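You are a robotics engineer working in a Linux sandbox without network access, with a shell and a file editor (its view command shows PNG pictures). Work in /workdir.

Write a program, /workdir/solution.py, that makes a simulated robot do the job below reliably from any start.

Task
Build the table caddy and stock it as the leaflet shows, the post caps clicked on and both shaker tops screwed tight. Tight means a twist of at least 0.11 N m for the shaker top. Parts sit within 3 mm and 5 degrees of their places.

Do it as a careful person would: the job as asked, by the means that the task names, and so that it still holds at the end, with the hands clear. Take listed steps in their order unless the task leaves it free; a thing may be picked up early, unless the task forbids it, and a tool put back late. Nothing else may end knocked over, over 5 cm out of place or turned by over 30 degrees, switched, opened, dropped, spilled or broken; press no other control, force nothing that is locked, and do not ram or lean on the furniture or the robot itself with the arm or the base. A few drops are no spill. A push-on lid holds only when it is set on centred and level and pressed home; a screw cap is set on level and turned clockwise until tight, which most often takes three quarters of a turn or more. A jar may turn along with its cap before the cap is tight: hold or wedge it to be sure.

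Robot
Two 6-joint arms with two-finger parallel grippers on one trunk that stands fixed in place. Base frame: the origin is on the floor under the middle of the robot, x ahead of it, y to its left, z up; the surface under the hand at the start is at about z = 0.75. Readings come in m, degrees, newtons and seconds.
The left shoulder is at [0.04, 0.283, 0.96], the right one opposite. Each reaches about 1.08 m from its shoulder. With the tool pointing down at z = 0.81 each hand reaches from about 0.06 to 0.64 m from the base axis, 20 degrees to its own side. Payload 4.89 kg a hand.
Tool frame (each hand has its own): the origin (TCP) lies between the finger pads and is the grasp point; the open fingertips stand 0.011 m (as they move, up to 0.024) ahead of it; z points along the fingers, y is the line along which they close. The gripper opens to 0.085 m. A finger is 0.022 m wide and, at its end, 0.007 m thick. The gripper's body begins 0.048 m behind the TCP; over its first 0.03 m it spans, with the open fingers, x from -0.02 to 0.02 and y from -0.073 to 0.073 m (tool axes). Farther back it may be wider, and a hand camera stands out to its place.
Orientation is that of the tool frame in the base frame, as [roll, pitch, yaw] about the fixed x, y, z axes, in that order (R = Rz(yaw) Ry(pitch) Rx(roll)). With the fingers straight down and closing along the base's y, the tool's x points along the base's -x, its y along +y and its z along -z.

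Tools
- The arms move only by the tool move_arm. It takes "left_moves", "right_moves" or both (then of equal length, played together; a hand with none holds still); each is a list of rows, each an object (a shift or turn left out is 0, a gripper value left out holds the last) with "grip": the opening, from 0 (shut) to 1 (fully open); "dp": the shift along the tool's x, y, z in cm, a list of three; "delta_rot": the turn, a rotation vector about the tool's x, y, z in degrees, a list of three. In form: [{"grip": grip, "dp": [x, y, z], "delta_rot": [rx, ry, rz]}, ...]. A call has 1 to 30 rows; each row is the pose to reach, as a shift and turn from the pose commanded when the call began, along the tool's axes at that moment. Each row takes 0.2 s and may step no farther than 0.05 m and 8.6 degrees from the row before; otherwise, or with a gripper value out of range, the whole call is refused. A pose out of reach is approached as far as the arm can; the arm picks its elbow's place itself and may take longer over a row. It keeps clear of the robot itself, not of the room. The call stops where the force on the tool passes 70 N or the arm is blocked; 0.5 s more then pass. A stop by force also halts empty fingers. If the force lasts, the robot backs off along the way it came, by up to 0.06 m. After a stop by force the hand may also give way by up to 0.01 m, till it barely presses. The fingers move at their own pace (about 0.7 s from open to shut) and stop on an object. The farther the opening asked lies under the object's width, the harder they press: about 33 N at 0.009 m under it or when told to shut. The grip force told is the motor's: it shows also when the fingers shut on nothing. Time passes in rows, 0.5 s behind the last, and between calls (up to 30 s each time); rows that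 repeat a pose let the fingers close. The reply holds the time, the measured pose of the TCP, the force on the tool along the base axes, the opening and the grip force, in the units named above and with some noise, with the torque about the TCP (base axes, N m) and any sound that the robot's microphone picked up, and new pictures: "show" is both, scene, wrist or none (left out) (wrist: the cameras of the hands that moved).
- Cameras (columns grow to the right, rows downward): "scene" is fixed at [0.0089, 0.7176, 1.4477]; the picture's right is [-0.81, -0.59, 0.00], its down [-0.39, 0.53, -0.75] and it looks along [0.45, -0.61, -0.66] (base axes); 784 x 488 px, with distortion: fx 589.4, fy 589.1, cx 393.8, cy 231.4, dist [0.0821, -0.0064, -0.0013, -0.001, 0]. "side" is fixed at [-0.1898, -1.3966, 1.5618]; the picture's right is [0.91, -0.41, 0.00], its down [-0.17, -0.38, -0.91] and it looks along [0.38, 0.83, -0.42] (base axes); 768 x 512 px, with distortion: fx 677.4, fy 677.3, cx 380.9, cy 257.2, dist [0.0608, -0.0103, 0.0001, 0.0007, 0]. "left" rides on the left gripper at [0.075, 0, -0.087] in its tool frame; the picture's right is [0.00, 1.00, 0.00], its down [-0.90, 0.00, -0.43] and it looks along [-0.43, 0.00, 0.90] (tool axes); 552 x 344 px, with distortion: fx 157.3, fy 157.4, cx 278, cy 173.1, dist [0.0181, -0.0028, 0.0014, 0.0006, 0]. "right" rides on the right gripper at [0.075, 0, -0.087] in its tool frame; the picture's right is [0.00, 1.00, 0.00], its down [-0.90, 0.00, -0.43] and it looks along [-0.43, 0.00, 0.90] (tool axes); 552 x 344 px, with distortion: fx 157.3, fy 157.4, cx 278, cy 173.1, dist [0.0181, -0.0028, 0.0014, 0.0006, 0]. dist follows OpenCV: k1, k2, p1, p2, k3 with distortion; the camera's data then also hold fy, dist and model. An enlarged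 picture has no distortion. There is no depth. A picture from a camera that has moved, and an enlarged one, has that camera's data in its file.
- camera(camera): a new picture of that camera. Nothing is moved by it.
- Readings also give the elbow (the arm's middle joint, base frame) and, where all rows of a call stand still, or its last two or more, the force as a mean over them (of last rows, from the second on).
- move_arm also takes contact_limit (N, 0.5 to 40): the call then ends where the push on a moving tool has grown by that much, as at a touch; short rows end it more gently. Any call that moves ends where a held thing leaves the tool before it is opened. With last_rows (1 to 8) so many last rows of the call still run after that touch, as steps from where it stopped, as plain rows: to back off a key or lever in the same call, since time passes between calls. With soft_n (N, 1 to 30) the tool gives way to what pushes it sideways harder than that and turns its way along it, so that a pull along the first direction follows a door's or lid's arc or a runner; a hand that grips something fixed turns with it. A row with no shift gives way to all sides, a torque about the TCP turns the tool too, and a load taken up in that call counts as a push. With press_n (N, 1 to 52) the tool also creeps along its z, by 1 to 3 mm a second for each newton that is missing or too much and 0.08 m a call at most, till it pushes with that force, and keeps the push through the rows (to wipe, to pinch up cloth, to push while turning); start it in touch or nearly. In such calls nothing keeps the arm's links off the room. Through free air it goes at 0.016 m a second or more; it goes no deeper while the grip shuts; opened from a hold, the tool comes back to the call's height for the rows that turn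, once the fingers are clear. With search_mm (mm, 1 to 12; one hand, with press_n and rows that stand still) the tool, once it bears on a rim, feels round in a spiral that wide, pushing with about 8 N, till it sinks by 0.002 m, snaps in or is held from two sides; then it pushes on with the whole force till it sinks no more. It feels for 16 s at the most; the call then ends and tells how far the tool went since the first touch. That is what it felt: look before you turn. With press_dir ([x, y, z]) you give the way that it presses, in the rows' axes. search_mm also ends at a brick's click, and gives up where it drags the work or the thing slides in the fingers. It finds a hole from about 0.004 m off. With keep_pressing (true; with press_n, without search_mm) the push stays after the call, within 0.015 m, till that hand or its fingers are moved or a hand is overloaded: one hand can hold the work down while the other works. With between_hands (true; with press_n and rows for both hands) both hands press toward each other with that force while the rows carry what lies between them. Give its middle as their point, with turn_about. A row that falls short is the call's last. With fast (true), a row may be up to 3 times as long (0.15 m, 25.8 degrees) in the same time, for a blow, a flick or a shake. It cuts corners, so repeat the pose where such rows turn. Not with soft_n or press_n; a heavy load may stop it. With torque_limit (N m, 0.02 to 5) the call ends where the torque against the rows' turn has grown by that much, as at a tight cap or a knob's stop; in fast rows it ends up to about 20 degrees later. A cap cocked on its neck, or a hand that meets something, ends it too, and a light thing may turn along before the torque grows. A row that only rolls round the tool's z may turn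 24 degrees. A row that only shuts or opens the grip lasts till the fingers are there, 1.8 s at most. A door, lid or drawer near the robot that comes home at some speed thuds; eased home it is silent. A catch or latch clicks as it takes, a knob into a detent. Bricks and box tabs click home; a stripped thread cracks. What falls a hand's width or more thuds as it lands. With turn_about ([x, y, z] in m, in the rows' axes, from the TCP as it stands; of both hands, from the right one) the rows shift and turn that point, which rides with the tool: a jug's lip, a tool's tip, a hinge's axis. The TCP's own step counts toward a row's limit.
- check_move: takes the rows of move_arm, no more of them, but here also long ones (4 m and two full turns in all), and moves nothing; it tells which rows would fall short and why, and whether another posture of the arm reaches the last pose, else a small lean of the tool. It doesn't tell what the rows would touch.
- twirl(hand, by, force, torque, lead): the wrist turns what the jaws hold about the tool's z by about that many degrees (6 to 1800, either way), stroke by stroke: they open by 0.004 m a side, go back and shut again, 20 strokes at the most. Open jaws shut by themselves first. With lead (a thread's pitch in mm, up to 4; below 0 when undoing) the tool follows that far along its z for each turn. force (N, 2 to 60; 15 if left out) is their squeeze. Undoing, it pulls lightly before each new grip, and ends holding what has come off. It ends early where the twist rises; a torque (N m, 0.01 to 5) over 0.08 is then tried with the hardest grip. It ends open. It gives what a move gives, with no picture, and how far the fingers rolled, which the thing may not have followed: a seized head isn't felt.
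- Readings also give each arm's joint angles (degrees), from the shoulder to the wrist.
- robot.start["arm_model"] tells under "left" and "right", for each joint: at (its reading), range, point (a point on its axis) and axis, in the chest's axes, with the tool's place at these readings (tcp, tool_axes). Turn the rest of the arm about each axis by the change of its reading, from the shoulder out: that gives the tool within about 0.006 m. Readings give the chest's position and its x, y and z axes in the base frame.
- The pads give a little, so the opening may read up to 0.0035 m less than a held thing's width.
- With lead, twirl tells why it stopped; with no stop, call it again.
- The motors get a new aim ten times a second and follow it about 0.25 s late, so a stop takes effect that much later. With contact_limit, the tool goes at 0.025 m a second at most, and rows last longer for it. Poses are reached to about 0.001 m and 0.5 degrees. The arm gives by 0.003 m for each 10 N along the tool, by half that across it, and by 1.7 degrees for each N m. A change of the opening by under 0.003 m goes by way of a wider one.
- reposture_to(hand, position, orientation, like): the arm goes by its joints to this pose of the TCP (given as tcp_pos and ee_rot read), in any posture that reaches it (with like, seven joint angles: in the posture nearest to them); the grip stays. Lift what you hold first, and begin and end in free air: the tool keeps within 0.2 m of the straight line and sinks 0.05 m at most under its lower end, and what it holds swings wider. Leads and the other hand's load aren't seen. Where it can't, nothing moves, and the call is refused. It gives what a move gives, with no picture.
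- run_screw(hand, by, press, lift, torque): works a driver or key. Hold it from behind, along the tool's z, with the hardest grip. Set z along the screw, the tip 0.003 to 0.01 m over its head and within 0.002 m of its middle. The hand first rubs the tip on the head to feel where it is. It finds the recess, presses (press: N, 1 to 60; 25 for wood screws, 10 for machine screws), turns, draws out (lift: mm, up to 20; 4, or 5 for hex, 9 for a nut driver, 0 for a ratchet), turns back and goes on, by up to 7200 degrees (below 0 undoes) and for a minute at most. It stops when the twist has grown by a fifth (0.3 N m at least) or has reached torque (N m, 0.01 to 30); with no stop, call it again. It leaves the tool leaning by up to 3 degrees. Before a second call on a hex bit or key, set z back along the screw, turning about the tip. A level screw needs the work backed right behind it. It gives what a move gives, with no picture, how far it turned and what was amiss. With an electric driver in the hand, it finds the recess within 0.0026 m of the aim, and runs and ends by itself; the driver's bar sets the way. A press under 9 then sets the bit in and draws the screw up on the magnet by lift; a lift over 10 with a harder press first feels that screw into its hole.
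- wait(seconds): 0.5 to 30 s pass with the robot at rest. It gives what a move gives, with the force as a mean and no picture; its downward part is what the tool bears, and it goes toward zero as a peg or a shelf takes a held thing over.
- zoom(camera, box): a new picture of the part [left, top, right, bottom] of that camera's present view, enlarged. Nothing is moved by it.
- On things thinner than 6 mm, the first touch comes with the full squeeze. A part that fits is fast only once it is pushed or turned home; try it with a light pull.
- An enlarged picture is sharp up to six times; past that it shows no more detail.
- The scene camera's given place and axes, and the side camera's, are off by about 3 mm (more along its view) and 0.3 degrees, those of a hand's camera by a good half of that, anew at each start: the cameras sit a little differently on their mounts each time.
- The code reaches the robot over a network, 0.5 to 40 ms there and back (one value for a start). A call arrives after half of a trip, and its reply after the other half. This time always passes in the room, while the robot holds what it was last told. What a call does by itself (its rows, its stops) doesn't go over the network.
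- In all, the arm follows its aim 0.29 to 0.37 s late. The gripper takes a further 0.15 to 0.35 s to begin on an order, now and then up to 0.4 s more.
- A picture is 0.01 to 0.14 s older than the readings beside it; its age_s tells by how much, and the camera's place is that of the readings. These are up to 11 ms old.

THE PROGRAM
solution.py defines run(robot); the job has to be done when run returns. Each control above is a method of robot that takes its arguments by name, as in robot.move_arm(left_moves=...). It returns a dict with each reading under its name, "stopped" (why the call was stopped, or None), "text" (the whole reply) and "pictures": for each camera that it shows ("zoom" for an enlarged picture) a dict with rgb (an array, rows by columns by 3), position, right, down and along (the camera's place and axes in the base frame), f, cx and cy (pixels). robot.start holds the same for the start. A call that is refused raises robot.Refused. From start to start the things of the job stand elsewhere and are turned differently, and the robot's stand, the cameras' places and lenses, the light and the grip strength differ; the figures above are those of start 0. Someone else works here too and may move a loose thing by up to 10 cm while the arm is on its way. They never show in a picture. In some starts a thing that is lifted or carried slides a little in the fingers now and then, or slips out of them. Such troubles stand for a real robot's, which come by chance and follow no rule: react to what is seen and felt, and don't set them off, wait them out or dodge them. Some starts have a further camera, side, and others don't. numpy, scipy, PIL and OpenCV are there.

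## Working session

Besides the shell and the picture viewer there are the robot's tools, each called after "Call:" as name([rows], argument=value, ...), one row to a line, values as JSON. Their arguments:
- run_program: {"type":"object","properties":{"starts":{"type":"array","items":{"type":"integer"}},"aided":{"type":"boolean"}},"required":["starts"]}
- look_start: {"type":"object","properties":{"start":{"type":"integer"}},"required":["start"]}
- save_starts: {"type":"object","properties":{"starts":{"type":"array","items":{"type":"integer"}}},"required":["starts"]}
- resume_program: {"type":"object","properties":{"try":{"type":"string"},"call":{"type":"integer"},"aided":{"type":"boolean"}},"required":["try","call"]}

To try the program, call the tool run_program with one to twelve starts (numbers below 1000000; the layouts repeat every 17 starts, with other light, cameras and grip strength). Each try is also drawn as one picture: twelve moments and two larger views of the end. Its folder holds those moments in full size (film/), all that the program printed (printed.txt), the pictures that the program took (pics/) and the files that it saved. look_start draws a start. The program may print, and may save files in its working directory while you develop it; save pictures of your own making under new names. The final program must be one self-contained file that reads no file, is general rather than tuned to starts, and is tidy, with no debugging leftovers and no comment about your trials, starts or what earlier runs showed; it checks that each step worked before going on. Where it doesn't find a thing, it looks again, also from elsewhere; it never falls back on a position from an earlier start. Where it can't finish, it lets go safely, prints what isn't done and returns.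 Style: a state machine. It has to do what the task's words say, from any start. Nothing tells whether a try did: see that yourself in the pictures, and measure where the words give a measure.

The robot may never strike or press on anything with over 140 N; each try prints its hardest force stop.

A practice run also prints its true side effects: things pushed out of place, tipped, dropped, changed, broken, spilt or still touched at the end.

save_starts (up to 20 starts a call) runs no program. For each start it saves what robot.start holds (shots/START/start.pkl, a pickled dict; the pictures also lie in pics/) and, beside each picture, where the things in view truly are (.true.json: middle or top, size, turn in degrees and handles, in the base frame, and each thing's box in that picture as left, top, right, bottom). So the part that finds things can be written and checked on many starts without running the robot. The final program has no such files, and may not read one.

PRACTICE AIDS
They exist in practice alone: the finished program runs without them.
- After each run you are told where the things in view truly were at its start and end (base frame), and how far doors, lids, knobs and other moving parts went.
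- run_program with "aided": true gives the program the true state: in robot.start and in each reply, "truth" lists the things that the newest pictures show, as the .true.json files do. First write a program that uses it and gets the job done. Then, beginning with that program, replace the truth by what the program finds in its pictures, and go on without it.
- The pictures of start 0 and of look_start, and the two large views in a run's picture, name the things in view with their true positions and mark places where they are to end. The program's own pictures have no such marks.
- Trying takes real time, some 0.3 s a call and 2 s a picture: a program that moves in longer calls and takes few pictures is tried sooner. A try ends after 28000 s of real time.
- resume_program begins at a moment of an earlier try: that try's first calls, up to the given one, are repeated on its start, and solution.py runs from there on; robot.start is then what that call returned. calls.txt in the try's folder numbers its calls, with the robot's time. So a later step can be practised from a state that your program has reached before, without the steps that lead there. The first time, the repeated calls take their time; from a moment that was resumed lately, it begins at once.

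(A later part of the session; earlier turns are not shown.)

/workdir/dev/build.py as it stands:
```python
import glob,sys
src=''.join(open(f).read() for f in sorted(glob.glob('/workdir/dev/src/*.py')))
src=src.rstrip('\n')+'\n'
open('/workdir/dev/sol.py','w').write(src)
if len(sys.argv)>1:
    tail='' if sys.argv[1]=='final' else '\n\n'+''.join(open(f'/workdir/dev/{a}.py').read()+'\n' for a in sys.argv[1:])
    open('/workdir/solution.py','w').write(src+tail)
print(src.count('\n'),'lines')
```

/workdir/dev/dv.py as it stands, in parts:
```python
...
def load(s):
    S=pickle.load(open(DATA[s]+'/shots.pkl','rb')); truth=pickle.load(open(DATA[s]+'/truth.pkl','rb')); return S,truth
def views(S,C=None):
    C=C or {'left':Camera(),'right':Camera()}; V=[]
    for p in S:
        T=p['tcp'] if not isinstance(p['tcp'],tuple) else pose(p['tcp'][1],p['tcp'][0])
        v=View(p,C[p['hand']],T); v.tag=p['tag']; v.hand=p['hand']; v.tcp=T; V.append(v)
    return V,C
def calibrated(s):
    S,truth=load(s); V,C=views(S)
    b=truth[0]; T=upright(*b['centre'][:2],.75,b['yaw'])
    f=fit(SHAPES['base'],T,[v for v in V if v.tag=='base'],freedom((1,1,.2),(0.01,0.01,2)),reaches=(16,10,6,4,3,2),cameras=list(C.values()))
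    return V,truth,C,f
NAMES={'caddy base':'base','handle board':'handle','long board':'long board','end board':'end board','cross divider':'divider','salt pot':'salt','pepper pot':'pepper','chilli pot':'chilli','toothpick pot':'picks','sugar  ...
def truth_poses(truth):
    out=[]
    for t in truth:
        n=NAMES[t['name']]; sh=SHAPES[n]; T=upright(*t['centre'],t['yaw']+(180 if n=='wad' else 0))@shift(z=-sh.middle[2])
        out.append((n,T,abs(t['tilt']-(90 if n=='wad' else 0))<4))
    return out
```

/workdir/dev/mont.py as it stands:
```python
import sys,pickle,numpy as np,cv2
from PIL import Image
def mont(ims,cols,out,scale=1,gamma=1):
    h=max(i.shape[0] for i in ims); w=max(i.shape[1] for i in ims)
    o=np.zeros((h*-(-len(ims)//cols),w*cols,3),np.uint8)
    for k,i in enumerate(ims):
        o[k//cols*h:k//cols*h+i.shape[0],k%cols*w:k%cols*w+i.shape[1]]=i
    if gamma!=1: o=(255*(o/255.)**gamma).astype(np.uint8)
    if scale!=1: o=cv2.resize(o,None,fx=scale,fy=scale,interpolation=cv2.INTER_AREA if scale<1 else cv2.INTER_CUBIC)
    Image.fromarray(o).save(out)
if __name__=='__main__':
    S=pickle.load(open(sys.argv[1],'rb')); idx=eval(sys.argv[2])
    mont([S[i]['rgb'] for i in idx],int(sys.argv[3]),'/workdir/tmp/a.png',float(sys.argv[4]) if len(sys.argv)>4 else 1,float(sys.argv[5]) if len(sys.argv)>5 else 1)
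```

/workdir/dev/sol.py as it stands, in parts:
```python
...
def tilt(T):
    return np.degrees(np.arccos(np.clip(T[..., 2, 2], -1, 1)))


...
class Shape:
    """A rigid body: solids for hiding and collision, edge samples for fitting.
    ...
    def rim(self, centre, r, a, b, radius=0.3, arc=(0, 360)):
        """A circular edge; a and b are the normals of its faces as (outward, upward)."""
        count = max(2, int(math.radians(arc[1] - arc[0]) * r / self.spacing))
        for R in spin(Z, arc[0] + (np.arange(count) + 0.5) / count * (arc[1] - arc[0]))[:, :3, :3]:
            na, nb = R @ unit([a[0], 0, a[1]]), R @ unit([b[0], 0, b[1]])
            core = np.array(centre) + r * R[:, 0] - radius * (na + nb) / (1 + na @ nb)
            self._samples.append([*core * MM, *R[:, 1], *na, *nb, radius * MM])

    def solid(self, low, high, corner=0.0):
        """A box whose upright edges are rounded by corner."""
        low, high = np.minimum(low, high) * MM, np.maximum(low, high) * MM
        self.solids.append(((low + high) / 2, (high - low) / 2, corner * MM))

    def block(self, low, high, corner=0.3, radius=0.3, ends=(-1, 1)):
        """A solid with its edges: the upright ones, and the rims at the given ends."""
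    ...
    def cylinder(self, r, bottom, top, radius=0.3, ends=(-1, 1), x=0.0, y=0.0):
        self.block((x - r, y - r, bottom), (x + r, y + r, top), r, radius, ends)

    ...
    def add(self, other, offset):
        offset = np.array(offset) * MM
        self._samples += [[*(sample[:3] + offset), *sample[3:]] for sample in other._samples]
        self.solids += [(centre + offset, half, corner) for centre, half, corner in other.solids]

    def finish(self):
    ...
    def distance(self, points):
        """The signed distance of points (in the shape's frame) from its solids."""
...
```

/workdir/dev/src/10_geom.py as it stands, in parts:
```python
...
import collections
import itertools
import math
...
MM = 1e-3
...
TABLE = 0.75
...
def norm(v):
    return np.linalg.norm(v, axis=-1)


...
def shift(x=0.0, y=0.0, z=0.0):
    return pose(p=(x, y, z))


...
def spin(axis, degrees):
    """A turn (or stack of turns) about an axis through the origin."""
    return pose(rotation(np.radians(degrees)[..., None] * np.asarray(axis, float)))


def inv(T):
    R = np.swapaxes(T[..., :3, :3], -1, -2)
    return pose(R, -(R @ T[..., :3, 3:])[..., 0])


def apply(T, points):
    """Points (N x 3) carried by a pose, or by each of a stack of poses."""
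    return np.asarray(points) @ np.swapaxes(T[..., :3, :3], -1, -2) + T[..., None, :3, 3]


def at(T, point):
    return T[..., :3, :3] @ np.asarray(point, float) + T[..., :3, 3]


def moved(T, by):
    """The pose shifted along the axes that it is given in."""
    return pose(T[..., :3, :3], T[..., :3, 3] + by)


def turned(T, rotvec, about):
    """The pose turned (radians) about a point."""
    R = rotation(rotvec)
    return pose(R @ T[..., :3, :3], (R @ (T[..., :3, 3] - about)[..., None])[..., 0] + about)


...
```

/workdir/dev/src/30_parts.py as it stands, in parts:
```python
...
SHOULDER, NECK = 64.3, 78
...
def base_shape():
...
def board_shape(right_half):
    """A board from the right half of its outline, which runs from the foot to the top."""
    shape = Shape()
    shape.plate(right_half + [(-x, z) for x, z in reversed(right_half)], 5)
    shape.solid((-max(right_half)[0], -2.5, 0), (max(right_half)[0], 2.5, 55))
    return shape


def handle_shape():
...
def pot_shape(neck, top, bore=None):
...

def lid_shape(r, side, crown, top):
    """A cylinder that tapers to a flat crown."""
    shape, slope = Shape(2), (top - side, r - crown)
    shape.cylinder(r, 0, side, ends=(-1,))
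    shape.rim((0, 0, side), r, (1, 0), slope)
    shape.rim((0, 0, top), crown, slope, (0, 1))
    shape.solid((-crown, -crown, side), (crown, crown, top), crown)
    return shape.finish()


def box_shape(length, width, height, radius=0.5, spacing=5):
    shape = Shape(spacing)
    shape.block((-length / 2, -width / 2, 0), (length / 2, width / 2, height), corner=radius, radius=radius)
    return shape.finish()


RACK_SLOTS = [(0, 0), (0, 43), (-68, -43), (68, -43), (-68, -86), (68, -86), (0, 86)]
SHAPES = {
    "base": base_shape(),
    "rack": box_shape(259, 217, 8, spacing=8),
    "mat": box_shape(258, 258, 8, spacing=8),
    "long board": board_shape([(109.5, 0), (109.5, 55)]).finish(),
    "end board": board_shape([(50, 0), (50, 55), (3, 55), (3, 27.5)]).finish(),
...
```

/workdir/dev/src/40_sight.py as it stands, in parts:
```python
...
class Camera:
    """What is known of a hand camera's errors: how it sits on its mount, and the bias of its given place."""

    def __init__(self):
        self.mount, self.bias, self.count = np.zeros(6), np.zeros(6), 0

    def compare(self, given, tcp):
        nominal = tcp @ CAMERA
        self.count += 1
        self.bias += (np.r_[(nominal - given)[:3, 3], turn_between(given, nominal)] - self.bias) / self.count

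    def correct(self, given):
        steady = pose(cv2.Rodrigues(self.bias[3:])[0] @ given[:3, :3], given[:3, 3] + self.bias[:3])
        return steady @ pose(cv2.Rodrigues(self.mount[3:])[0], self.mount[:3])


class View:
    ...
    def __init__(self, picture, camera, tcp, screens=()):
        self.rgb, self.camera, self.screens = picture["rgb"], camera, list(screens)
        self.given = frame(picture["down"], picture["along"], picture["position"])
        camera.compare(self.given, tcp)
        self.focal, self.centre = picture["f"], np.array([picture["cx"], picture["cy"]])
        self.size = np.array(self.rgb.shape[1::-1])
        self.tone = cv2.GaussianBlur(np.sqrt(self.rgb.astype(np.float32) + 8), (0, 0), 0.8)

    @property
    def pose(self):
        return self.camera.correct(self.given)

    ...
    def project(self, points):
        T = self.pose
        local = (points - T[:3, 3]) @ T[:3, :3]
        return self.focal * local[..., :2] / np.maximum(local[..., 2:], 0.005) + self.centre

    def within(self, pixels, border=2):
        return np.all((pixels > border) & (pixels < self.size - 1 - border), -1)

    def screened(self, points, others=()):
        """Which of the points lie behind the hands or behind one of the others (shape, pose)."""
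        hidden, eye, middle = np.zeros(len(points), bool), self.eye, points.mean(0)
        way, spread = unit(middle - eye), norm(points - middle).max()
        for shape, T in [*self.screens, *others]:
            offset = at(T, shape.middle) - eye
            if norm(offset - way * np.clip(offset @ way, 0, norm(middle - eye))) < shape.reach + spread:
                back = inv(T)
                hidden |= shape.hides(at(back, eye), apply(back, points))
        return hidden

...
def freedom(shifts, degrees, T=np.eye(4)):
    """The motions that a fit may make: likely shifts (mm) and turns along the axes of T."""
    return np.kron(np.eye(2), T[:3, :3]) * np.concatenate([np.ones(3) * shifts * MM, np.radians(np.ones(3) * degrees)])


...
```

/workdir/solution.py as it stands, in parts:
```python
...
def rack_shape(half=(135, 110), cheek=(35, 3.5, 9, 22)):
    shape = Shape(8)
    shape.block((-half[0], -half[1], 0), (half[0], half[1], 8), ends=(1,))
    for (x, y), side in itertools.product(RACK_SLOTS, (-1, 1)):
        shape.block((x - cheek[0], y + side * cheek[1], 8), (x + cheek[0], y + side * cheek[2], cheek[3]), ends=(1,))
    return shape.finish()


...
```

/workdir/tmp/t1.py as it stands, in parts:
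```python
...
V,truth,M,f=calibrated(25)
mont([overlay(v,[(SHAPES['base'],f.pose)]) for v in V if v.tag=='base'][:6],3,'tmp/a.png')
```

```bash
cd /workdir; python3 - <<'EOF'
s=open('dev/src/30_parts.py').read()
a=s.index('def lid_shape'); b=s.index('def box_shape')
s=s[:a]+'''def lid_shape(r, side, crown, top, bore, crease):
    """A cylinder, bored from below, that tapers to a flat crown."""
    shape, slope = Shape(2), (top - side, r - crown)
    shape.cylinder(r, 0, side, ends=(-1,))
    shape.rim((0, 0, 0), bore, (-1, 0), (0, -1))
    shape.rim((0, 0, side), r, (1, 0), slope)
    shape.rim((0, 0, top), crown, slope, (0, 1), radius=crease)
    shape.solid((-crown, -crown, side), (crown, crown, top), crown)
    return shape.finish()


'''+s[b:]
s=s[:s.index('RACK_SLOTS = ')]+'''def rack_shape(boards):
    """The rack with its cheeks; with boards, as it looks when full."""
    shape = Shape(6)
    shape.block((-129.5, -108.5, 0), (129.5, 108.5, 8), ends=(1,))
    for kind, x, y in RACK:
        if boards:
            shape.add(kind.shape, (x, y, 8))
        else:
            for side in (-1, 1):
                shape.solid((x - 34, y + side * 3.5, 8), (x + 34, y + side * 10, 21))
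    return shape.finish()


class Kind:
    """A kind of thing: its shape, its colour, and the size of the blob that it makes from above.

    A colour is given by the middle and width of log(red / green) and log(blue / green), and by bounds
    on the log brightness, all taken relative to the room."""

    def __init__(self, name, shape, colour, blob):
        self.name, self.shape, self.colour, self.blob = name, shape, colour, blob * MM
        inside = np.random.default_rng(0).uniform(shape.low, shape.high, (20000, 3))
        self.inside = inside[shape.distance(inside) < -1.5 * MM][:40]
        self.sparse, gaps = [], np.ones(len(shape.skin))
        while len(self.sparse) < 110:
            self.sparse.append(gaps.argmax())
            gaps = np.minimum(gaps, norm(shape.skin - shape.skin[gaps.argmax()]))


WALNUT, OAK = (0.25, 0.08, -0.14, 0.1, -9, 9), (0.21, 0.08, -0.34, 0.1, -9, 9)
SLATE = (-0.1, 0.05, 0.12, 0.06, -9, 9)
BASE = Kind("base", base_shape(), WALNUT, 60)
MAT = Kind("mat", box_shape(258, 258, 8, spacing=8), SLATE, 90)
LONG = Kind("long board", board_shape([(109.5, 0), (109.5, 55)]).finish(), OAK, 30)
END = Kind("end board", board_shape([(50, 0), (50, 55), (3, 55), (3, 27.5)]).finish(), OAK, 25)
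HANDLE = Kind("handle", handle_shape(), OAK, 40)
DIVIDER = Kind("divider", board_shape([(3, 27.5), (3, 0), (51.5, 0), (51.5, 55)]).finish(), WALNUT, 25)
CAP = Kind("post cap", lid_shape(12, 10.8, 8.3, 14.5, 3.7, 2.6), (0.2, 0.12, -0.9, 0.3, -9, 9), 8)
TOP = Kind("shaker top", lid_shape(17.5, 13.2, 14.55, 16.3, 14, 0.3), (-0.02, 0.06, 0.06, 0.08, 0.15, 9), 10)
SALT = Kind("salt pot", pot_shape(13.1, NECK, 10.8), (0, 0.05, 0.03, 0.06, 0.2, 9), 15)
PEPPER = Kind("pepper pot", pot_shape(13.1, NECK, 10.8), (0, 0.12, 0.05, 0.12, -9, -0.1), 15)
CHILLI = Kind("chilli pot", pot_shape(16.7, 76.7), (0.72, 0.3, -0.02, 0.14, -9, 9), 15)
PICKS = Kind("toothpick pot", pot_shape(13, 80, 15), (-0.4, 0.15, 0.33, 0.13, -9, 9), 15)
WAD = Kind("napkin wad", box_shape(104, 38, 104), (0.04, 0.04, -0.05, 0.05, 0.1, 9), 22)
CARTON = Kind("sugar carton", box_shape(101.8, 38.9, 67.5), (-0.49, 0.13, -0.35, 0.13, -9, 9), 22)
RACK = [(DIVIDER, -68, -86), (DIVIDER, 68, -86), (END, -68, -43), (END, 68, -43), (LONG, 0, 0), (LONG, 0, 43), (HANDLE, 0, 86)]
EMPTY_RACK = Kind("rack", rack_shape(False), SLATE, 70)
FULL_RACK = Kind("rack", rack_shape(True), (0.22, 0.08, -0.3, 0.14, -9, 9), 70)
FULL_RACK.inside = np.vstack([kind.inside[:8] + np.array([x, y, 8]) * MM for kind, x, y in RACK])
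'''
open('dev/src/30_parts.py','w').write(s)
s=open('dev/src/40_sight.py').read()
s=s.replace("self.mount, self.bias, self.count = np.zeros(6), np.zeros(6), 0","self.mount, self.bias, self.count, self.cast = np.zeros(6), np.zeros(6), 0, np.zeros(2)")
s=s.replace("how it sits on its mount, and the bias of its given place","how it sits, the bias of its given place, its colour cast")
s=s.replace('''+ 8), (0, 0), 0.8)
''','''+ 8), (0, 0), 0.8)
        self.shrink = min(1.0, (self.given[2, 3] - TABLE) / self.focal / (1.3 * MM))
        self._maps = {}
''')
s=s.replace('''    def screened(self''','''    @functools.cached_property
    def hues(self):
        """The picture, shrunk, as log(red / green), log(blue / green) and log brightness."""
        small = cv2.resize(self.rgb, None, fx=self.shrink, fy=self.shrink, interpolation=cv2.INTER_AREA)
        red, green, blue = np.log(small.astype(np.float32) + 4).transpose(2, 0, 1)
        return np.dstack([red - green, blue - green, green - np.median(green)])

    @functools.cached_property
    def grain(self):
        """The shrunk picture's edges, as strength times the cosine and sine of twice their direction."""
        small = cv2.resize(np.sqrt(self.rgb.astype(np.float32) + 8), None, fx=self.shrink, fy=self.shrink, interpolation=cv2.INTER_AREA)
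        dx, dy = (cv2.Sobel(small, -1, *order) / 8 for order in ((1, 0), (0, 1)))
        doubled = np.dstack([np.sum(dx * dx - dy * dy, 2), np.sum(2 * dx * dy, 2)])
        return cv2.GaussianBlur(doubled / (norm(doubled)[..., None] + 0.45 ** 2), (0, 0), 0.7)

    def likeness(self, colour):
        if colour not in self._maps:
            red, red_width, blue, blue_width, darkest, lightest = colour
            off = (self.hues[..., :2] - self.camera.cast - (red, blue)) / (red_width, blue_width)
            bounds = np.clip(0.5 + 2.5 * np.minimum(self.hues[..., 2] - darkest, lightest - self.hues[..., 2]), 0, 1)
            self._maps[colour] = cv2.GaussianBlur((bounds / (1 + (np.sum(off ** 2, 2) / 2) ** 2)).astype(np.float32), (0, 0), 0.7)
        return self._maps[colour]

    def sample(self, image, pixels):
        """Values of a shrunk picture at pixels of the full one; 0 outside it."""
        return cv2.remap(image, ((pixels + 0.5) * self.shrink - 0.5).astype(np.float32), None, cv2.INTER_LINEAR)

    def resemblance(self, kind, poses):
        """How well each pose agrees with the picture: sums and counts for its edges, and for its colour."""
        shape, index = kind.shape, kind.sparse
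        local = (inv(self.pose) @ poses).astype(np.float32)
        points = apply(local, np.vstack([shape.skin[index], kind.inside]).astype(np.float32))
        rays = points[..., :2] / np.maximum(points[..., 2:], 0.005)
        pixels = np.float32(self.focal) * rays + self.centre.astype(np.float32)
        seen, count, eye = self.within(pixels), len(index), inv(local)[:, :3, 3]
        front = [eye @ n[index].T > np.sum(n * shape.core, 1)[index] for n in (shape.a, shape.b)]
        shown = seen[:, :count] & np.where(shape.radius[index] > 2.5 * MM, front[0] != front[1], front[0] | front[1])
        along = shape.along[index].astype(np.float32) @ np.swapaxes(local[:, :3, :3], 1, 2)
        u, v = (along[..., k] - rays[:, :count, k] * along[..., 2] for k in (0, 1))
        grain = self.sample(self.grain, pixels[:, :count])
        agree = (grain[..., 0] * (v * v - u * u) - grain[..., 1] * 2 * u * v) / (u * u + v * v + 1e-9)
        colour = self.sample(self.likeness(kind.colour), pixels[:, count:])
        return np.array([np.sum(agree * shown, 1), shown.sum(1), colour.sum(1), seen[:, count:].sum(1)])

    def screened(self''')
s+='''

def resemblance(kind, poses, views):
    """A score for each pose: up to 1 for its edges and up to 0.5 for its colour."""
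    edges, edge_count, colour, colour_count = sum(view.resemblance(kind, poses) for view in views)
    return edges / np.maximum(edge_count, 60) + 0.5 * colour / np.maximum(colour_count, 40)


def grounded(shape, poses, lowest=0.0, highest=0.02):
    """The poses, raised or lowered so that the thing's lowest point lies in this range above the table."""
    foot = apply(poses, shape.hull)[..., 2].min(-1) - TABLE
    return moved(poses, (np.clip(foot, lowest, highest) - foot)[..., None] * Z)


def jostled(shape, poses, free, rng):
    motion = rng.standard_normal((len(poses), 6)) @ free.T
    return moved(turned(poses, motion[:, 3:], at(poses, shape.middle)), motion[:, :3])


QUARTER_TURNS = pose(Rotation.create_group("O").as_matrix())


def scatter(kind, spot, rng, count=1500):
    """Poses in which the thing might rest near a spot: upright, leaning, or on any side."""
    shape, how = kind.shape, rng.random(count)
    rest = np.tile(np.eye(4), (count, 1, 1))
    if kind not in (BASE, MAT, FULL_RACK):
        rest[how > 0.4] = spin(X, rng.uniform(0, 50, np.sum(how > 0.4))) @ spin(Z, 90 * rng.integers(0, 4, np.sum(how > 0.4)))
        rest[how > 0.7] = rng.choice(QUARTER_TURNS, np.sum(how > 0.7))
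    poses = spin(Z, rng.uniform(0, 360, count)) @ rest @ shift(*-shape.middle)
    poses = moved(poses, np.column_stack([spot[:2] + rng.normal(0, 0.3 * kind.blob, (count, 2)), np.zeros(count)]))
    return moved(grounded(shape, poses, 0, 0), Z * 8 * MM * rng.integers(0, 2, (count, 1)) * (kind not in (BASE, MAT, FULL_RACK)))


def search(kind, poses, views, free, rng, rounds=5, ground=True):
    """Breed the likeliest of the poses for some rounds, with ever smaller changes.  Gives the best and its score."""
    for size in 0.62 ** np.arange(rounds + 1):
        scores = resemblance(kind, poses, views)
        best = poses[np.argsort(-scores)[:int(6 + 50 * size)]]
        young = jostled(kind.shape, np.repeat(best, 700 // len(best), 0), free * size, rng)
        poses = np.concatenate([best, grounded(kind.shape, young) if ground else young])
    return best[0], scores.max()


def blobs(kind, views, region, count):
    """The spots on the table where the views agree best on a blob of the kind's colour."""
    step = kind.blob / 4
    xs, ys = (np.arange(*bounds, step) for bounds in region)
    height = TABLE + min(kind.shape.middle[2] + 4 * MM, 0.04)
    grid = np.stack([*np.meshgrid(xs, ys, indexing="ij"), np.full((len(xs), len(ys)), height)], -1)
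    total, seen = 0, 0
    for view in views:
        pixels = view.project(grid)
        total, seen = total + view.sample(view.likeness(kind.colour), pixels), seen + view.within(pixels)
    share = total / np.maximum(seen, 1)
    blob = ndimage.gaussian_filter(share, 3) - 0.8 * ndimage.gaussian_filter(share, 9)
    peaks = (blob == ndimage.maximum_filter(blob, 7)) & (blob > 0.03)
    return grid[peaks][np.argsort(-blob[peaks])[:count]]


def facing(views, point, count=4):
    """Up to count views, spread over those that show the point."""
    shown = [view for view in views if view.within(view.project(point), 15)]
    return [shown[k] for k in np.unique(np.linspace(0, len(shown) - 1, count).round().astype(int))] if shown else []
'''
open('dev/src/40_sight.py','w').write(s)
s=open('dev/src/10_geom.py').read().replace('import itertools','import functools\nimport itertools'); open('dev/src/10_geom.py','w').write(s)
s=open('dev/dv.py').read().replace("def calibrated(s):","SHAPES={n:k.shape for n,k in dict(base=BASE,mat=MAT,handle=HANDLE,divider=DIVIDER,cap=CAP,top=TOP,salt=SALT,pepper=PEPPER,chilli=CHILLI,picks=PICKS,wad=WAD,carton=CARTON,**{'long board':LONG,'end board':END}).items()}\nKINDS={n:[k for k in globals().values() if isinstance(k,Kind) and k.shape is s][0] for n,s in SHAPES.items()}\ndef calibrated(s):")
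s=s.replace("    return V,truth,C,f","    for h in C: C[h].cast=np.median(np.concatenate([v.hues[::4,150:400:4,:2].reshape(-1,2) for v in V if v.tag=='survey' and v.hand==h]),0)\n    return V,truth,C,f")
open('dev/dv.py','w').write(s)
EOF
python3 dev/build.py; cat > tmp/t3.py <<'EOF'
import sys; sys.path.insert(0,'/workdir/dev')
from dv import *
rng=np.random.default_rng(0); REG=((.2,.82),(-.62,.68))
for s in eval(sys.argv[1]):
    V,truth,C,f=calibrated(s); TP=truth_poses(truth); SV=sorted([v for v in V if v.tag=='survey'],key=lambda v:v.eye[1]); t0=time.time(); out='%d'%s; found=[]
    for n,k,cnt,tries in (('base',BASE,1,3),('rack',FULL_RACK,1,2),('mat',MAT,1,2),('carton',CARTON,1,3),('wad',WAD,1,6),('chilli',CHILLI,1,3),('picks',PICKS,1,3),('salt',SALT,1,7),('pepper',PEPPER,1,12),('top',TOP,2,12),('cap',CAP,4,8)):
        res=[]; big=k in(BASE,MAT,FULL_RACK)
        spots=[p for p in blobs(k,SV,REG,40) if big or all(sh.distance(at(inv(T),p)[None])[0]>0 for nn,sh,T in found if nn not in('mat',))][:tries]
        for i,p in enumerate(spots):
            vs=facing(SV,p)
            T,sc=search(k,scatter(k,p,rng,4000 if big else 1500),vs,freedom((10,10,0),(0,0,6)) if big else freedom(3,8),rng); res.append((sc,i,T))
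        res.sort(key=lambda r:-r[0]); out+=' | %s '%n+' '.join('%.2f#%d'%r[:2] for r in res[:cnt+1])
        for sc,i,T in res[:cnt]: found.append((n,k.shape,T))
        for nn,T,ok in TP:
            if nn==n or (n=='rack' and nn=='handle'):
                e=min(norm(at(T,SHAPES[nn].middle)-at(r[2],k.shape.middle if n!='rack' else (0,.083,.083))) for r in res[:cnt])*1e3
                if e>5: out+=' ERR%.0f'%e
    print(out,'%.0fs'%(time.time()-t0)); pickle.dump([(n,T) for n,sh,T in found],open(f'tmp/found{s}.pkl','wb'))
EOF
export OMP_NUM_THREADS=1; python3 tmp/t3.py "[0,18,19]" > tmp/o1 & python3 tmp/t3.py "[23,31,33]"; wait; cat tmp/o1
```

```text
747 lines
23 | base 0.97#0 0.42#2 | rack 0.90#1 0.27#0 | mat 1.03#0 0.66#1 | carton 1.09#0 0.82#1 | wad 1.11#0 0.92#2 | chilli 1.11#0 0.54#1 | picks 0.95#2 0.75#0 | salt 1.04#0 0.79#1 | pepper 0.79#8 0.78#0 ERR270 | top 1.05#11 1.05#1 1.00#2 | cap 1.24#4 1.23#3 1.18#2 1.14#1 0.90#0 12s
31 | base 0.97#0 0.23#2 | rack 0.88#1 0.35#0 | mat 1.00#0 0.71#1 | carton 0.81#1 0.77#0 ERR25 | wad 1.23#0 1.03#3 | chilli 1.06#0 0.42#1 | picks 0.88#2 0.87#0 | salt 1.14#0 0.81#4 ERR6 | pepper 0.82#0 0.80#9 ERR280 | top 1.17#5 1.16#7 1.15#0 | cap 1.19#2 1.18#1 1.17#3 1.01#4 0.92#0 13s
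33 | base 1.00#0 0.35#1 | rack 0.83#1 0.33#0 ERR167 | mat 1.10#0 0.51#1 | carton 1.02#1 0.85#0 | wad 1.15#0 0.94#5 | chilli 1.15#0 0.56#1 | picks 0.96#1 0.81#0 ERR986 | salt 1.11#0 0.79#1 | pepper 0.78#0 0.71#6 ERR138 | top 1.14#1 1.14#0 1.13#9 | cap 1.22#1 1.17#2 1.11#4 1.10#3 1.08#5 13s
0 | base 1.00#0 0.39#2 | rack 0.90#1 0.31#0 | mat 1.05#0 0.67#1 | carton 1.07#0 1.04#1 | wad 1.22#0 0.98#5 ERR6 | chilli 1.08#0 0.60#1 | picks 0.99#1 0.99#2 ERR1110 | salt 1.03#0 0.80#5 | pepper 0.90#8 0.79#3 ERR347 | top 1.14#7 1.12#11 1.12#0 | cap 1.20#1 1.18#3 1.15#4 1.12#2 1.06#5 ERR6 13s
18 | base 0.98#0 0.26#2 | rack 0.92#1 0.33#0 | mat 1.08#0 0.58#1 | carton 1.05#0 0.88#1 ERR5 | wad 1.27#0 0.96#5 | chilli 1.09#0 0.59#1 | picks 0.84#2 0.82#1 | salt 1.12#0 0.93#1 | pepper 0.80#0 0.73#11 ERR399 | top 1.20#11 1.15#3 1.14#10 | cap 1.22#0 1.17#4 1.16#2 1.13#3 1.06#7 12s
19 | base 0.97#0 0.30#2 | rack 0.77#1 0.38#0 ERR167 | mat 0.96#0 0.67#1 | carton 1.07#1 1.06#0 | wad 1.17#0 0.79#2 | chilli 1.06#0 0.53#1 | picks 0.83#0 0.56#1 | salt 1.15#0 0.75#1 | pepper 0.77#2 0.72#1 ERR218 | top 1.15#1 1.14#10 1.13#0 | cap 1.18#1 1.17#0 1.14#2 1.00#3 0.73#5 14s
```

```bash
cd /workdir; cat >> dev/dv.py <<'EOF'
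def ortho(SV,h=.77,reg=((.15,.95),(-.7,.78)),px=.0017):
    xs,ys=np.arange(*reg[0],px)[::-1],np.arange(*reg[1],px)[::-1]; G=np.stack([*np.meshgrid(xs,ys,indexing='ij'),np.full((len(xs),len(ys)),h)],-1)
    best=np.argmin([abs(ys-v.eye[1]) for v in SV],0); im=np.zeros(G.shape,np.uint8)
    for k,v in enumerate(SV): im[:,best==k]=cv2.remap(v.rgb,v.project(G).astype(np.float32),None,cv2.INTER_LINEAR)[:,best==k]
    return (255*(im/255.)**.8).astype(np.uint8),lambda P:(int((ys[0]-P[1])/px),int((xs[0]-P[0])/px))
EOF
cat > tmp/t4.py <<'EOF'
import sys; sys.path.insert(0,'/workdir/dev')
from dv import *
ims=[]
for s in eval(sys.argv[1]):
    V,C=views(load(s)[0]); im,pix=ortho([v for v in V if v.tag=='survey'])
    for n,T in pickle.load(open(f'tmp/found{s}.pkl','rb')):
        p=pix(T[:3,3]); cv2.circle(im,p,3,(255,0,255),-1); cv2.putText(im,'%s%s'%(n,' %.0f'%tilt(T) if tilt(T)>8 else ''),(p[0]+5,p[1]),0,.45,(0,255,255),1)
    ims.append(im)
mont(ims,2,'tmp/a.png')
EOF
python3 tmp/t4.py "[0,19,31,33]"
```

```text
(no output)
```

View /workdir/tmp/a.png

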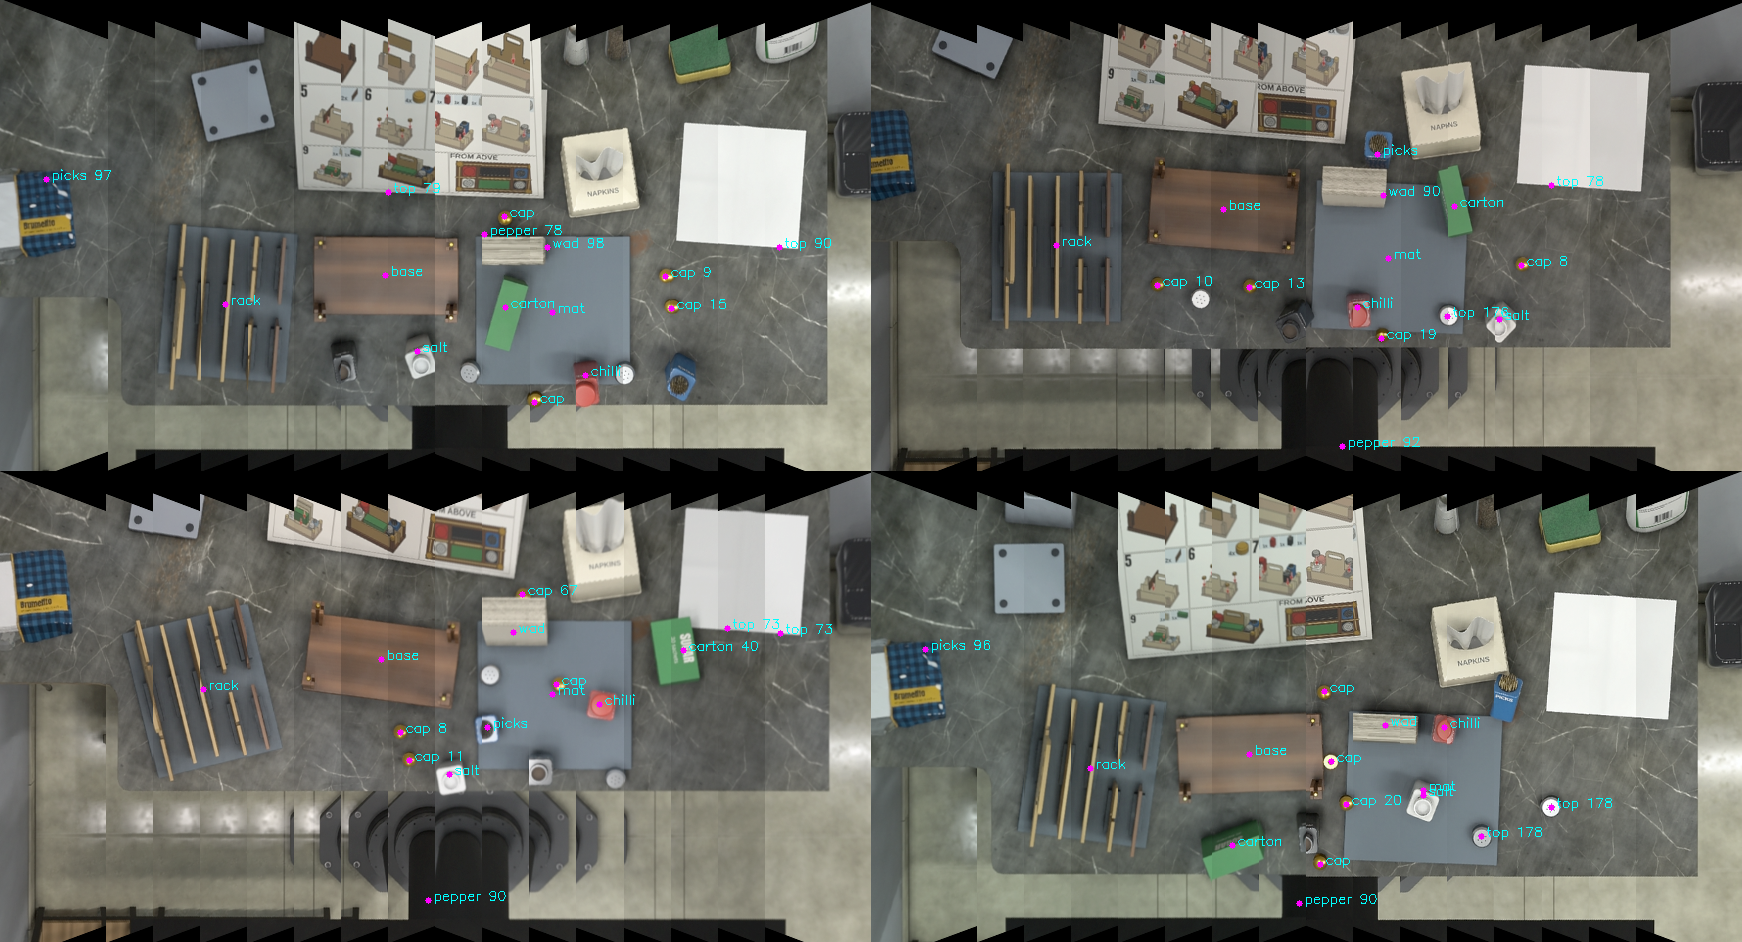

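```bash
cd /workdir; python3 - <<'EOF'
s=open('dev/src/40_sight.py').read()
a=s.index('    def resemblance(self'); b=s.index('    def screened(self')
s=s[:a]+'''    def resemblance(self, kind, poses):
        """For each pose, sums and their counts: of matching edges, of the colour within, of the colour around."""
        shape, index, count = kind.shape, kind.sparse, len(kind.sparse)
        local = (inv(self.pose) @ poses).astype(np.float32)
        points = apply(local, np.vstack([shape.skin[index], kind.inside, shape.middle]).astype(np.float32))
        rays = points[..., :2] / np.maximum(points[..., 2:], 0.005)
        pixels = np.float32(self.focal) * rays + self.centre.astype(np.float32)
        seen, eye = self.within(pixels), inv(local)[:, :3, 3]
        front_a, front_b = (eye @ n[index].T > np.sum(n * shape.core, 1)[index] for n in (shape.a, shape.b))
        outline = seen[:, :count] & (front_a != front_b)
        shown = outline | (seen[:, :count] & front_a & (shape.radius[index] < 2.5 * MM))
        along = shape.along[index].astype(np.float32) @ np.swapaxes(local[:, :3, :3], 1, 2)
        u, v = (along[..., k] - rays[:, :count, k] * along[..., 2] for k in (0, 1))
        grain = self.sample(self.grain, pixels[:, :count])
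        agree = (grain[..., 0] * (v * v - u * u) - grain[..., 1] * 2 * u * v) / (u * u + v * v + 1e-9)
        outward = np.stack([v, -u], -1) / (np.hypot(u, v)[..., None] + 1e-9)
        outward *= np.sign(np.sum(outward * (pixels[:, :count] - pixels[:, -1:]), -1))[..., None]
        lopsided = norm(np.sum((agree * outline)[..., None] * outward, 1))
        likeness = self.likeness(kind.colour)
        around = self.sample(likeness, pixels[:, :count] + outward * np.float32(3 / self.shrink))
        return np.array([np.sum(agree * shown, 1) - 0.6 * lopsided, shown.sum(1),
                         self.sample(likeness, pixels[:, count:]).sum(1), seen[:, count:].sum(1),
                         np.sum(around * outline, 1), outline.sum(1)])

'''+s[b:]
a=s.index('def resemblance(kind'); b=s.index('def grounded')
s=s[:a]+'''def resemblance(kind, poses, views):
    """A score for each pose, about 1 for the true one.  A thing is likelier to stand than to lean or lie."""
    edges, shown, within, inside, around, outline = sum(view.resemblance(kind, poses) for view in views)
    contrast = within / np.maximum(inside, 40) - around / np.maximum(outline, 20)
    return edges / np.maximum(shown, 60) + 0.5 * contrast - 0.05 * np.minimum(tilt(poses) / 15, 1)


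'''+s[b:]
s=s.replace('''        poses = np.concatenate([best, grounded''','''        if ground:
            rolled = best[:2, None] @ shift(*kind.shape.middle) @ QUARTER_TURNS @ shift(*-kind.shape.middle)
            young = np.concatenate([young, rolled.reshape(-1, 4, 4)])
        poses = np.concatenate([best, grounded''')
open('dev/src/40_sight.py','w').write(s)
EOF
python3 dev/build.py; export OMP_NUM_THREADS=1; python3 tmp/t3.py "[0,18,19,20,21]" > tmp/o1 & python3 tmp/t3.py "[23,28,30,31,33]"; wait; cat tmp/o1
```

```text
758 lines
23 | base 0.82#0 0.33#2 | rack 0.67#1 0.17#0 | mat 0.83#0 0.52#1 | carton 1.05#0 0.72#1 | wad 1.05#0 0.60#1 | chilli 0.99#0 0.38#1 | picks 0.70#2 0.63#0 | salt 0.85#0 0.46#1 | pepper 0.48#1 0.45#11 ERR219 | top 0.86#6 0.79#4 0.76#1 | cap 1.12#4 1.11#3 1.08#2 1.05#1 0.68#0 23s
28 | base 0.75#0 0.39#1 | rack 0.66#1 0.18#0 | mat 0.69#0 0.54#1 | carton 1.10#0 0.68#1 | wad 1.07#0 0.54#5 | chilli 0.91#0 0.36#1 | picks 0.70#0 0.67#2 ERR962 | salt 1.05#0 0.46#4 ERR6 | pepper 0.46#1 0.45#10 ERR192 | top 1.10#0 1.06#1 0.82#4 | cap 1.13#2 1.12#0 1.07#4 1.03#3 0.66#1 ERR6 24s
30 | base 0.82#0 0.24#1 | rack 0.65#1 0.21#0 | mat 1.00#0 0.55#1 | carton 0.99#0 0.60#1 | wad 0.88#0 0.54#3 | chilli 0.85#0 0.18#1 | picks 0.72#1 0.64#0 ERR1074 | salt 0.94#0 0.45#1 | pepper 0.45#1 0.35#9 ERR205 | top 0.97#0 0.95#1 0.86#8 | cap 1.13#2 1.11#3 1.11#1 1.10#0 0.50#6 24s
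31 | base 0.79#0 0.32#2 | rack 0.65#1 0.20#0 | mat 0.83#0 0.57#1 | carton 0.50#0 0.49#2 ERR28 | wad 1.15#0 0.60#3 | chilli 0.91#0 0.17#1 | picks 0.70#2 0.65#0 | salt 0.96#0 0.50#2 | pepper 0.41#7 0.40#4 ERR384 | top 1.06#0 0.98#1 0.85#2 | cap 1.09#2 1.08#3 1.06#1 0.87#4 0.67#0 22s
33 | base 0.81#0 0.26#1 | rack 0.71#1 0.22#0 | mat 0.91#0 0.45#1 | carton 1.00#1 0.94#0 | wad 1.09#0 0.60#1 | chilli 1.00#0 0.41#1 | picks 0.66#1 0.51#2 ERR985 | salt 0.93#0 0.43#1 | pepper 0.47#2 0.39#1 ERR372 | top 1.04#0 0.98#1 0.86#9 | cap 1.11#1 1.05#2 1.01#3 1.00#4 0.89#5 22s
0 | base 0.81#0 0.28#2 | rack 0.69#1 0.21#0 | mat 0.88#0 0.55#1 | carton 1.02#0 0.96#1 | wad 1.10#0 0.58#2 | chilli 0.94#0 0.43#1 | picks 0.80#2 0.63#1 | salt 0.91#0 0.45#1 | pepper 0.59#8 0.53#6 ERR349 | top 1.04#0 0.84#11 0.81#1 | cap 1.10#1 1.08#3 1.05#4 1.02#2 0.85#5 ERR6 23s
18 | base 0.83#0 0.19#2 | rack 0.72#1 0.19#0 | mat 0.90#0 0.55#1 | carton 1.03#0 0.77#1 | wad 1.18#0 0.55#3 | chilli 0.97#0 0.43#1 | picks 0.69#2 0.53#0 | salt 0.96#0 0.67#1 | pepper 0.38#4 0.36#8 ERR830 | top 1.06#0 1.02#1 0.86#11 | cap 1.13#0 1.07#2 1.07#4 1.04#3 0.89#7 24s
19 | base 0.81#0 0.21#2 | rack 0.54#1 0.23#0 ERR42 | mat 0.79#0 0.55#1 | carton 1.01#1 0.97#0 | wad 1.06#0 0.46#1 | chilli 0.95#0 0.35#1 | picks 0.64#0 0.29#1 ERR6 | salt 1.00#0 0.44#2 | pepper 0.46#1 0.45#0 ERR282 | top 1.05#0 1.03#1 0.82#5 | cap 1.06#0 1.06#1 1.06#2 0.88#3 0.50#5 25s
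20 | base 0.81#0 0.26#2 | rack 0.67#1 0.21#0 | mat 0.81#0 0.50#1 | carton 1.01#1 1.00#0 | wad 1.09#0 0.53#1 | chilli 0.91#0 0.36#1 | picks 0.66#2 0.49#0 | salt 0.93#0 0.42#4 ERR6 | pepper 0.39#4 0.36#8 ERR267 | top 1.09#0 1.04#1 0.97#9 | cap 1.07#2 1.05#1 1.04#4 1.00#3 0.67#0 23s
21 | base 0.82#0 0.26#2 | rack 0.75#1 0.24#0 | mat 0.89#0 0.55#1 | carton 1.02#0 1.00#1 | wad 1.09#0 0.50#5 | chilli 0.96#0 0.32#1 | picks 0.74#1 0.68#2 ERR1101 | salt 0.89#0 0.41#2 ERR5 | pepper 0.47#4 0.46#11 ERR189 | top 1.03#0 0.97#1 0.82#4 | cap 1.11#4 1.11#2 1.10#1 1.06#3 0.68#0 22s
```

```bash
cd /workdir; cat >> dev/src/40_sight.py <<'EOF'


def relief(views, region, cell):
    """Heights above the table, from stereo between successive views of a sweep along y."""
    shape = [len(np.arange(*bounds, cell)) for bounds in region]
    votes = np.zeros((*shape, 36), np.float32)
    matcher = cv2.StereoSGBM_create(-4, 64, 5, P1=400, P2=3000, disp12MaxDiff=1, uniquenessRatio=12,
                                    speckleWindowSize=60, speckleRange=1, mode=cv2.STEREO_SGBM_MODE_HH)
    for near, far in zip(views, views[1:]):
        if near.camera is not far.camera:
            continue
        pixel, eye = 1.7 * MM, near.eye
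        xs, ys = np.arange(0.1, 1.05, pixel), eye[1] + np.arange(-0.32, 0.32, pixel)
        plane = np.stack([*np.meshgrid(xs, ys, indexing="ij"), np.full((len(xs), len(ys)), TABLE)], -1)
        pixels = [view.project(plane).astype(np.float32) for view in (near, far)]
        flats = [cv2.remap(view.tone, uv, None, cv2.INTER_LINEAR) for view, uv in zip((near, far), pixels)]
        both = near.within(pixels[0], 4) & far.within(pixels[1], 4)
        flats = [np.clip(flat * 110 / np.median(flat[both]), 0, 255).astype(np.uint8) for flat in flats]
        parallax = matcher.compute(*flats) / 16 * pixel
        rows, columns = np.nonzero(near.within(pixels[0], 6) & (parallax > -3 * pixel))
        parallax = parallax[rows, columns]
        keep = far.within(far.project(plane[rows, columns] - parallax[:, None] * Y), 6)
        rise = parallax / (parallax + far.eye[1] - eye[1])
        points = (plane[rows, columns] + rise[:, None] * (eye - plane[rows, columns]))[keep]
        index = np.round((points - (region[0][0], region[1][0], TABLE)) / (cell, cell, 0.008)).astype(int)
        index = index[np.all((index >= 0) & (index < votes.shape), 1)]
        hits = np.zeros(votes.shape, np.uint8)
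        hits[tuple(index.T)] = 1
        votes += ndimage.maximum_filter(hits, (1, 1, 3))
    solid = ndimage.uniform_filter(votes, (3, 3, 1)) > 1.7
    top = solid.shape[2] - 1 - np.argmax(solid[..., ::-1], 2)
    return np.where(solid.any(2), np.maximum(top - 1, 0) * 0.008, 0)
EOF
python3 dev/build.py; cat > tmp/t4.py <<'EOF'
import sys; sys.path.insert(0,'/workdir/dev')
from dv import *
ims=[]
for s in eval(sys.argv[1]):
    V,truth,C,f=calibrated(s); SV=sorted([v for v in V if v.tag=='survey'],key=lambda v:v.eye[1]); t=time.time()
    H=relief(SV,((.15,.95),(-.7,.78)),.004); print(time.time()-t)
    im=cv2.applyColorMap(np.clip(H[::-1,::-1]/.2*255,0,255).astype(np.uint8),cv2.COLORMAP_TURBO)[...,::-1]
    ims.append(cv2.resize(im,None,fx=2,fy=2,interpolation=cv2.INTER_NEAREST))
mont(ims,2,'tmp/a.png')
EOF
python3 tmp/t4.py "[0,19,31,33]"
```

```text
790 lines
1.4568119049072266
1.2594068050384521
1.22709321975708
1.2516024112701416
```

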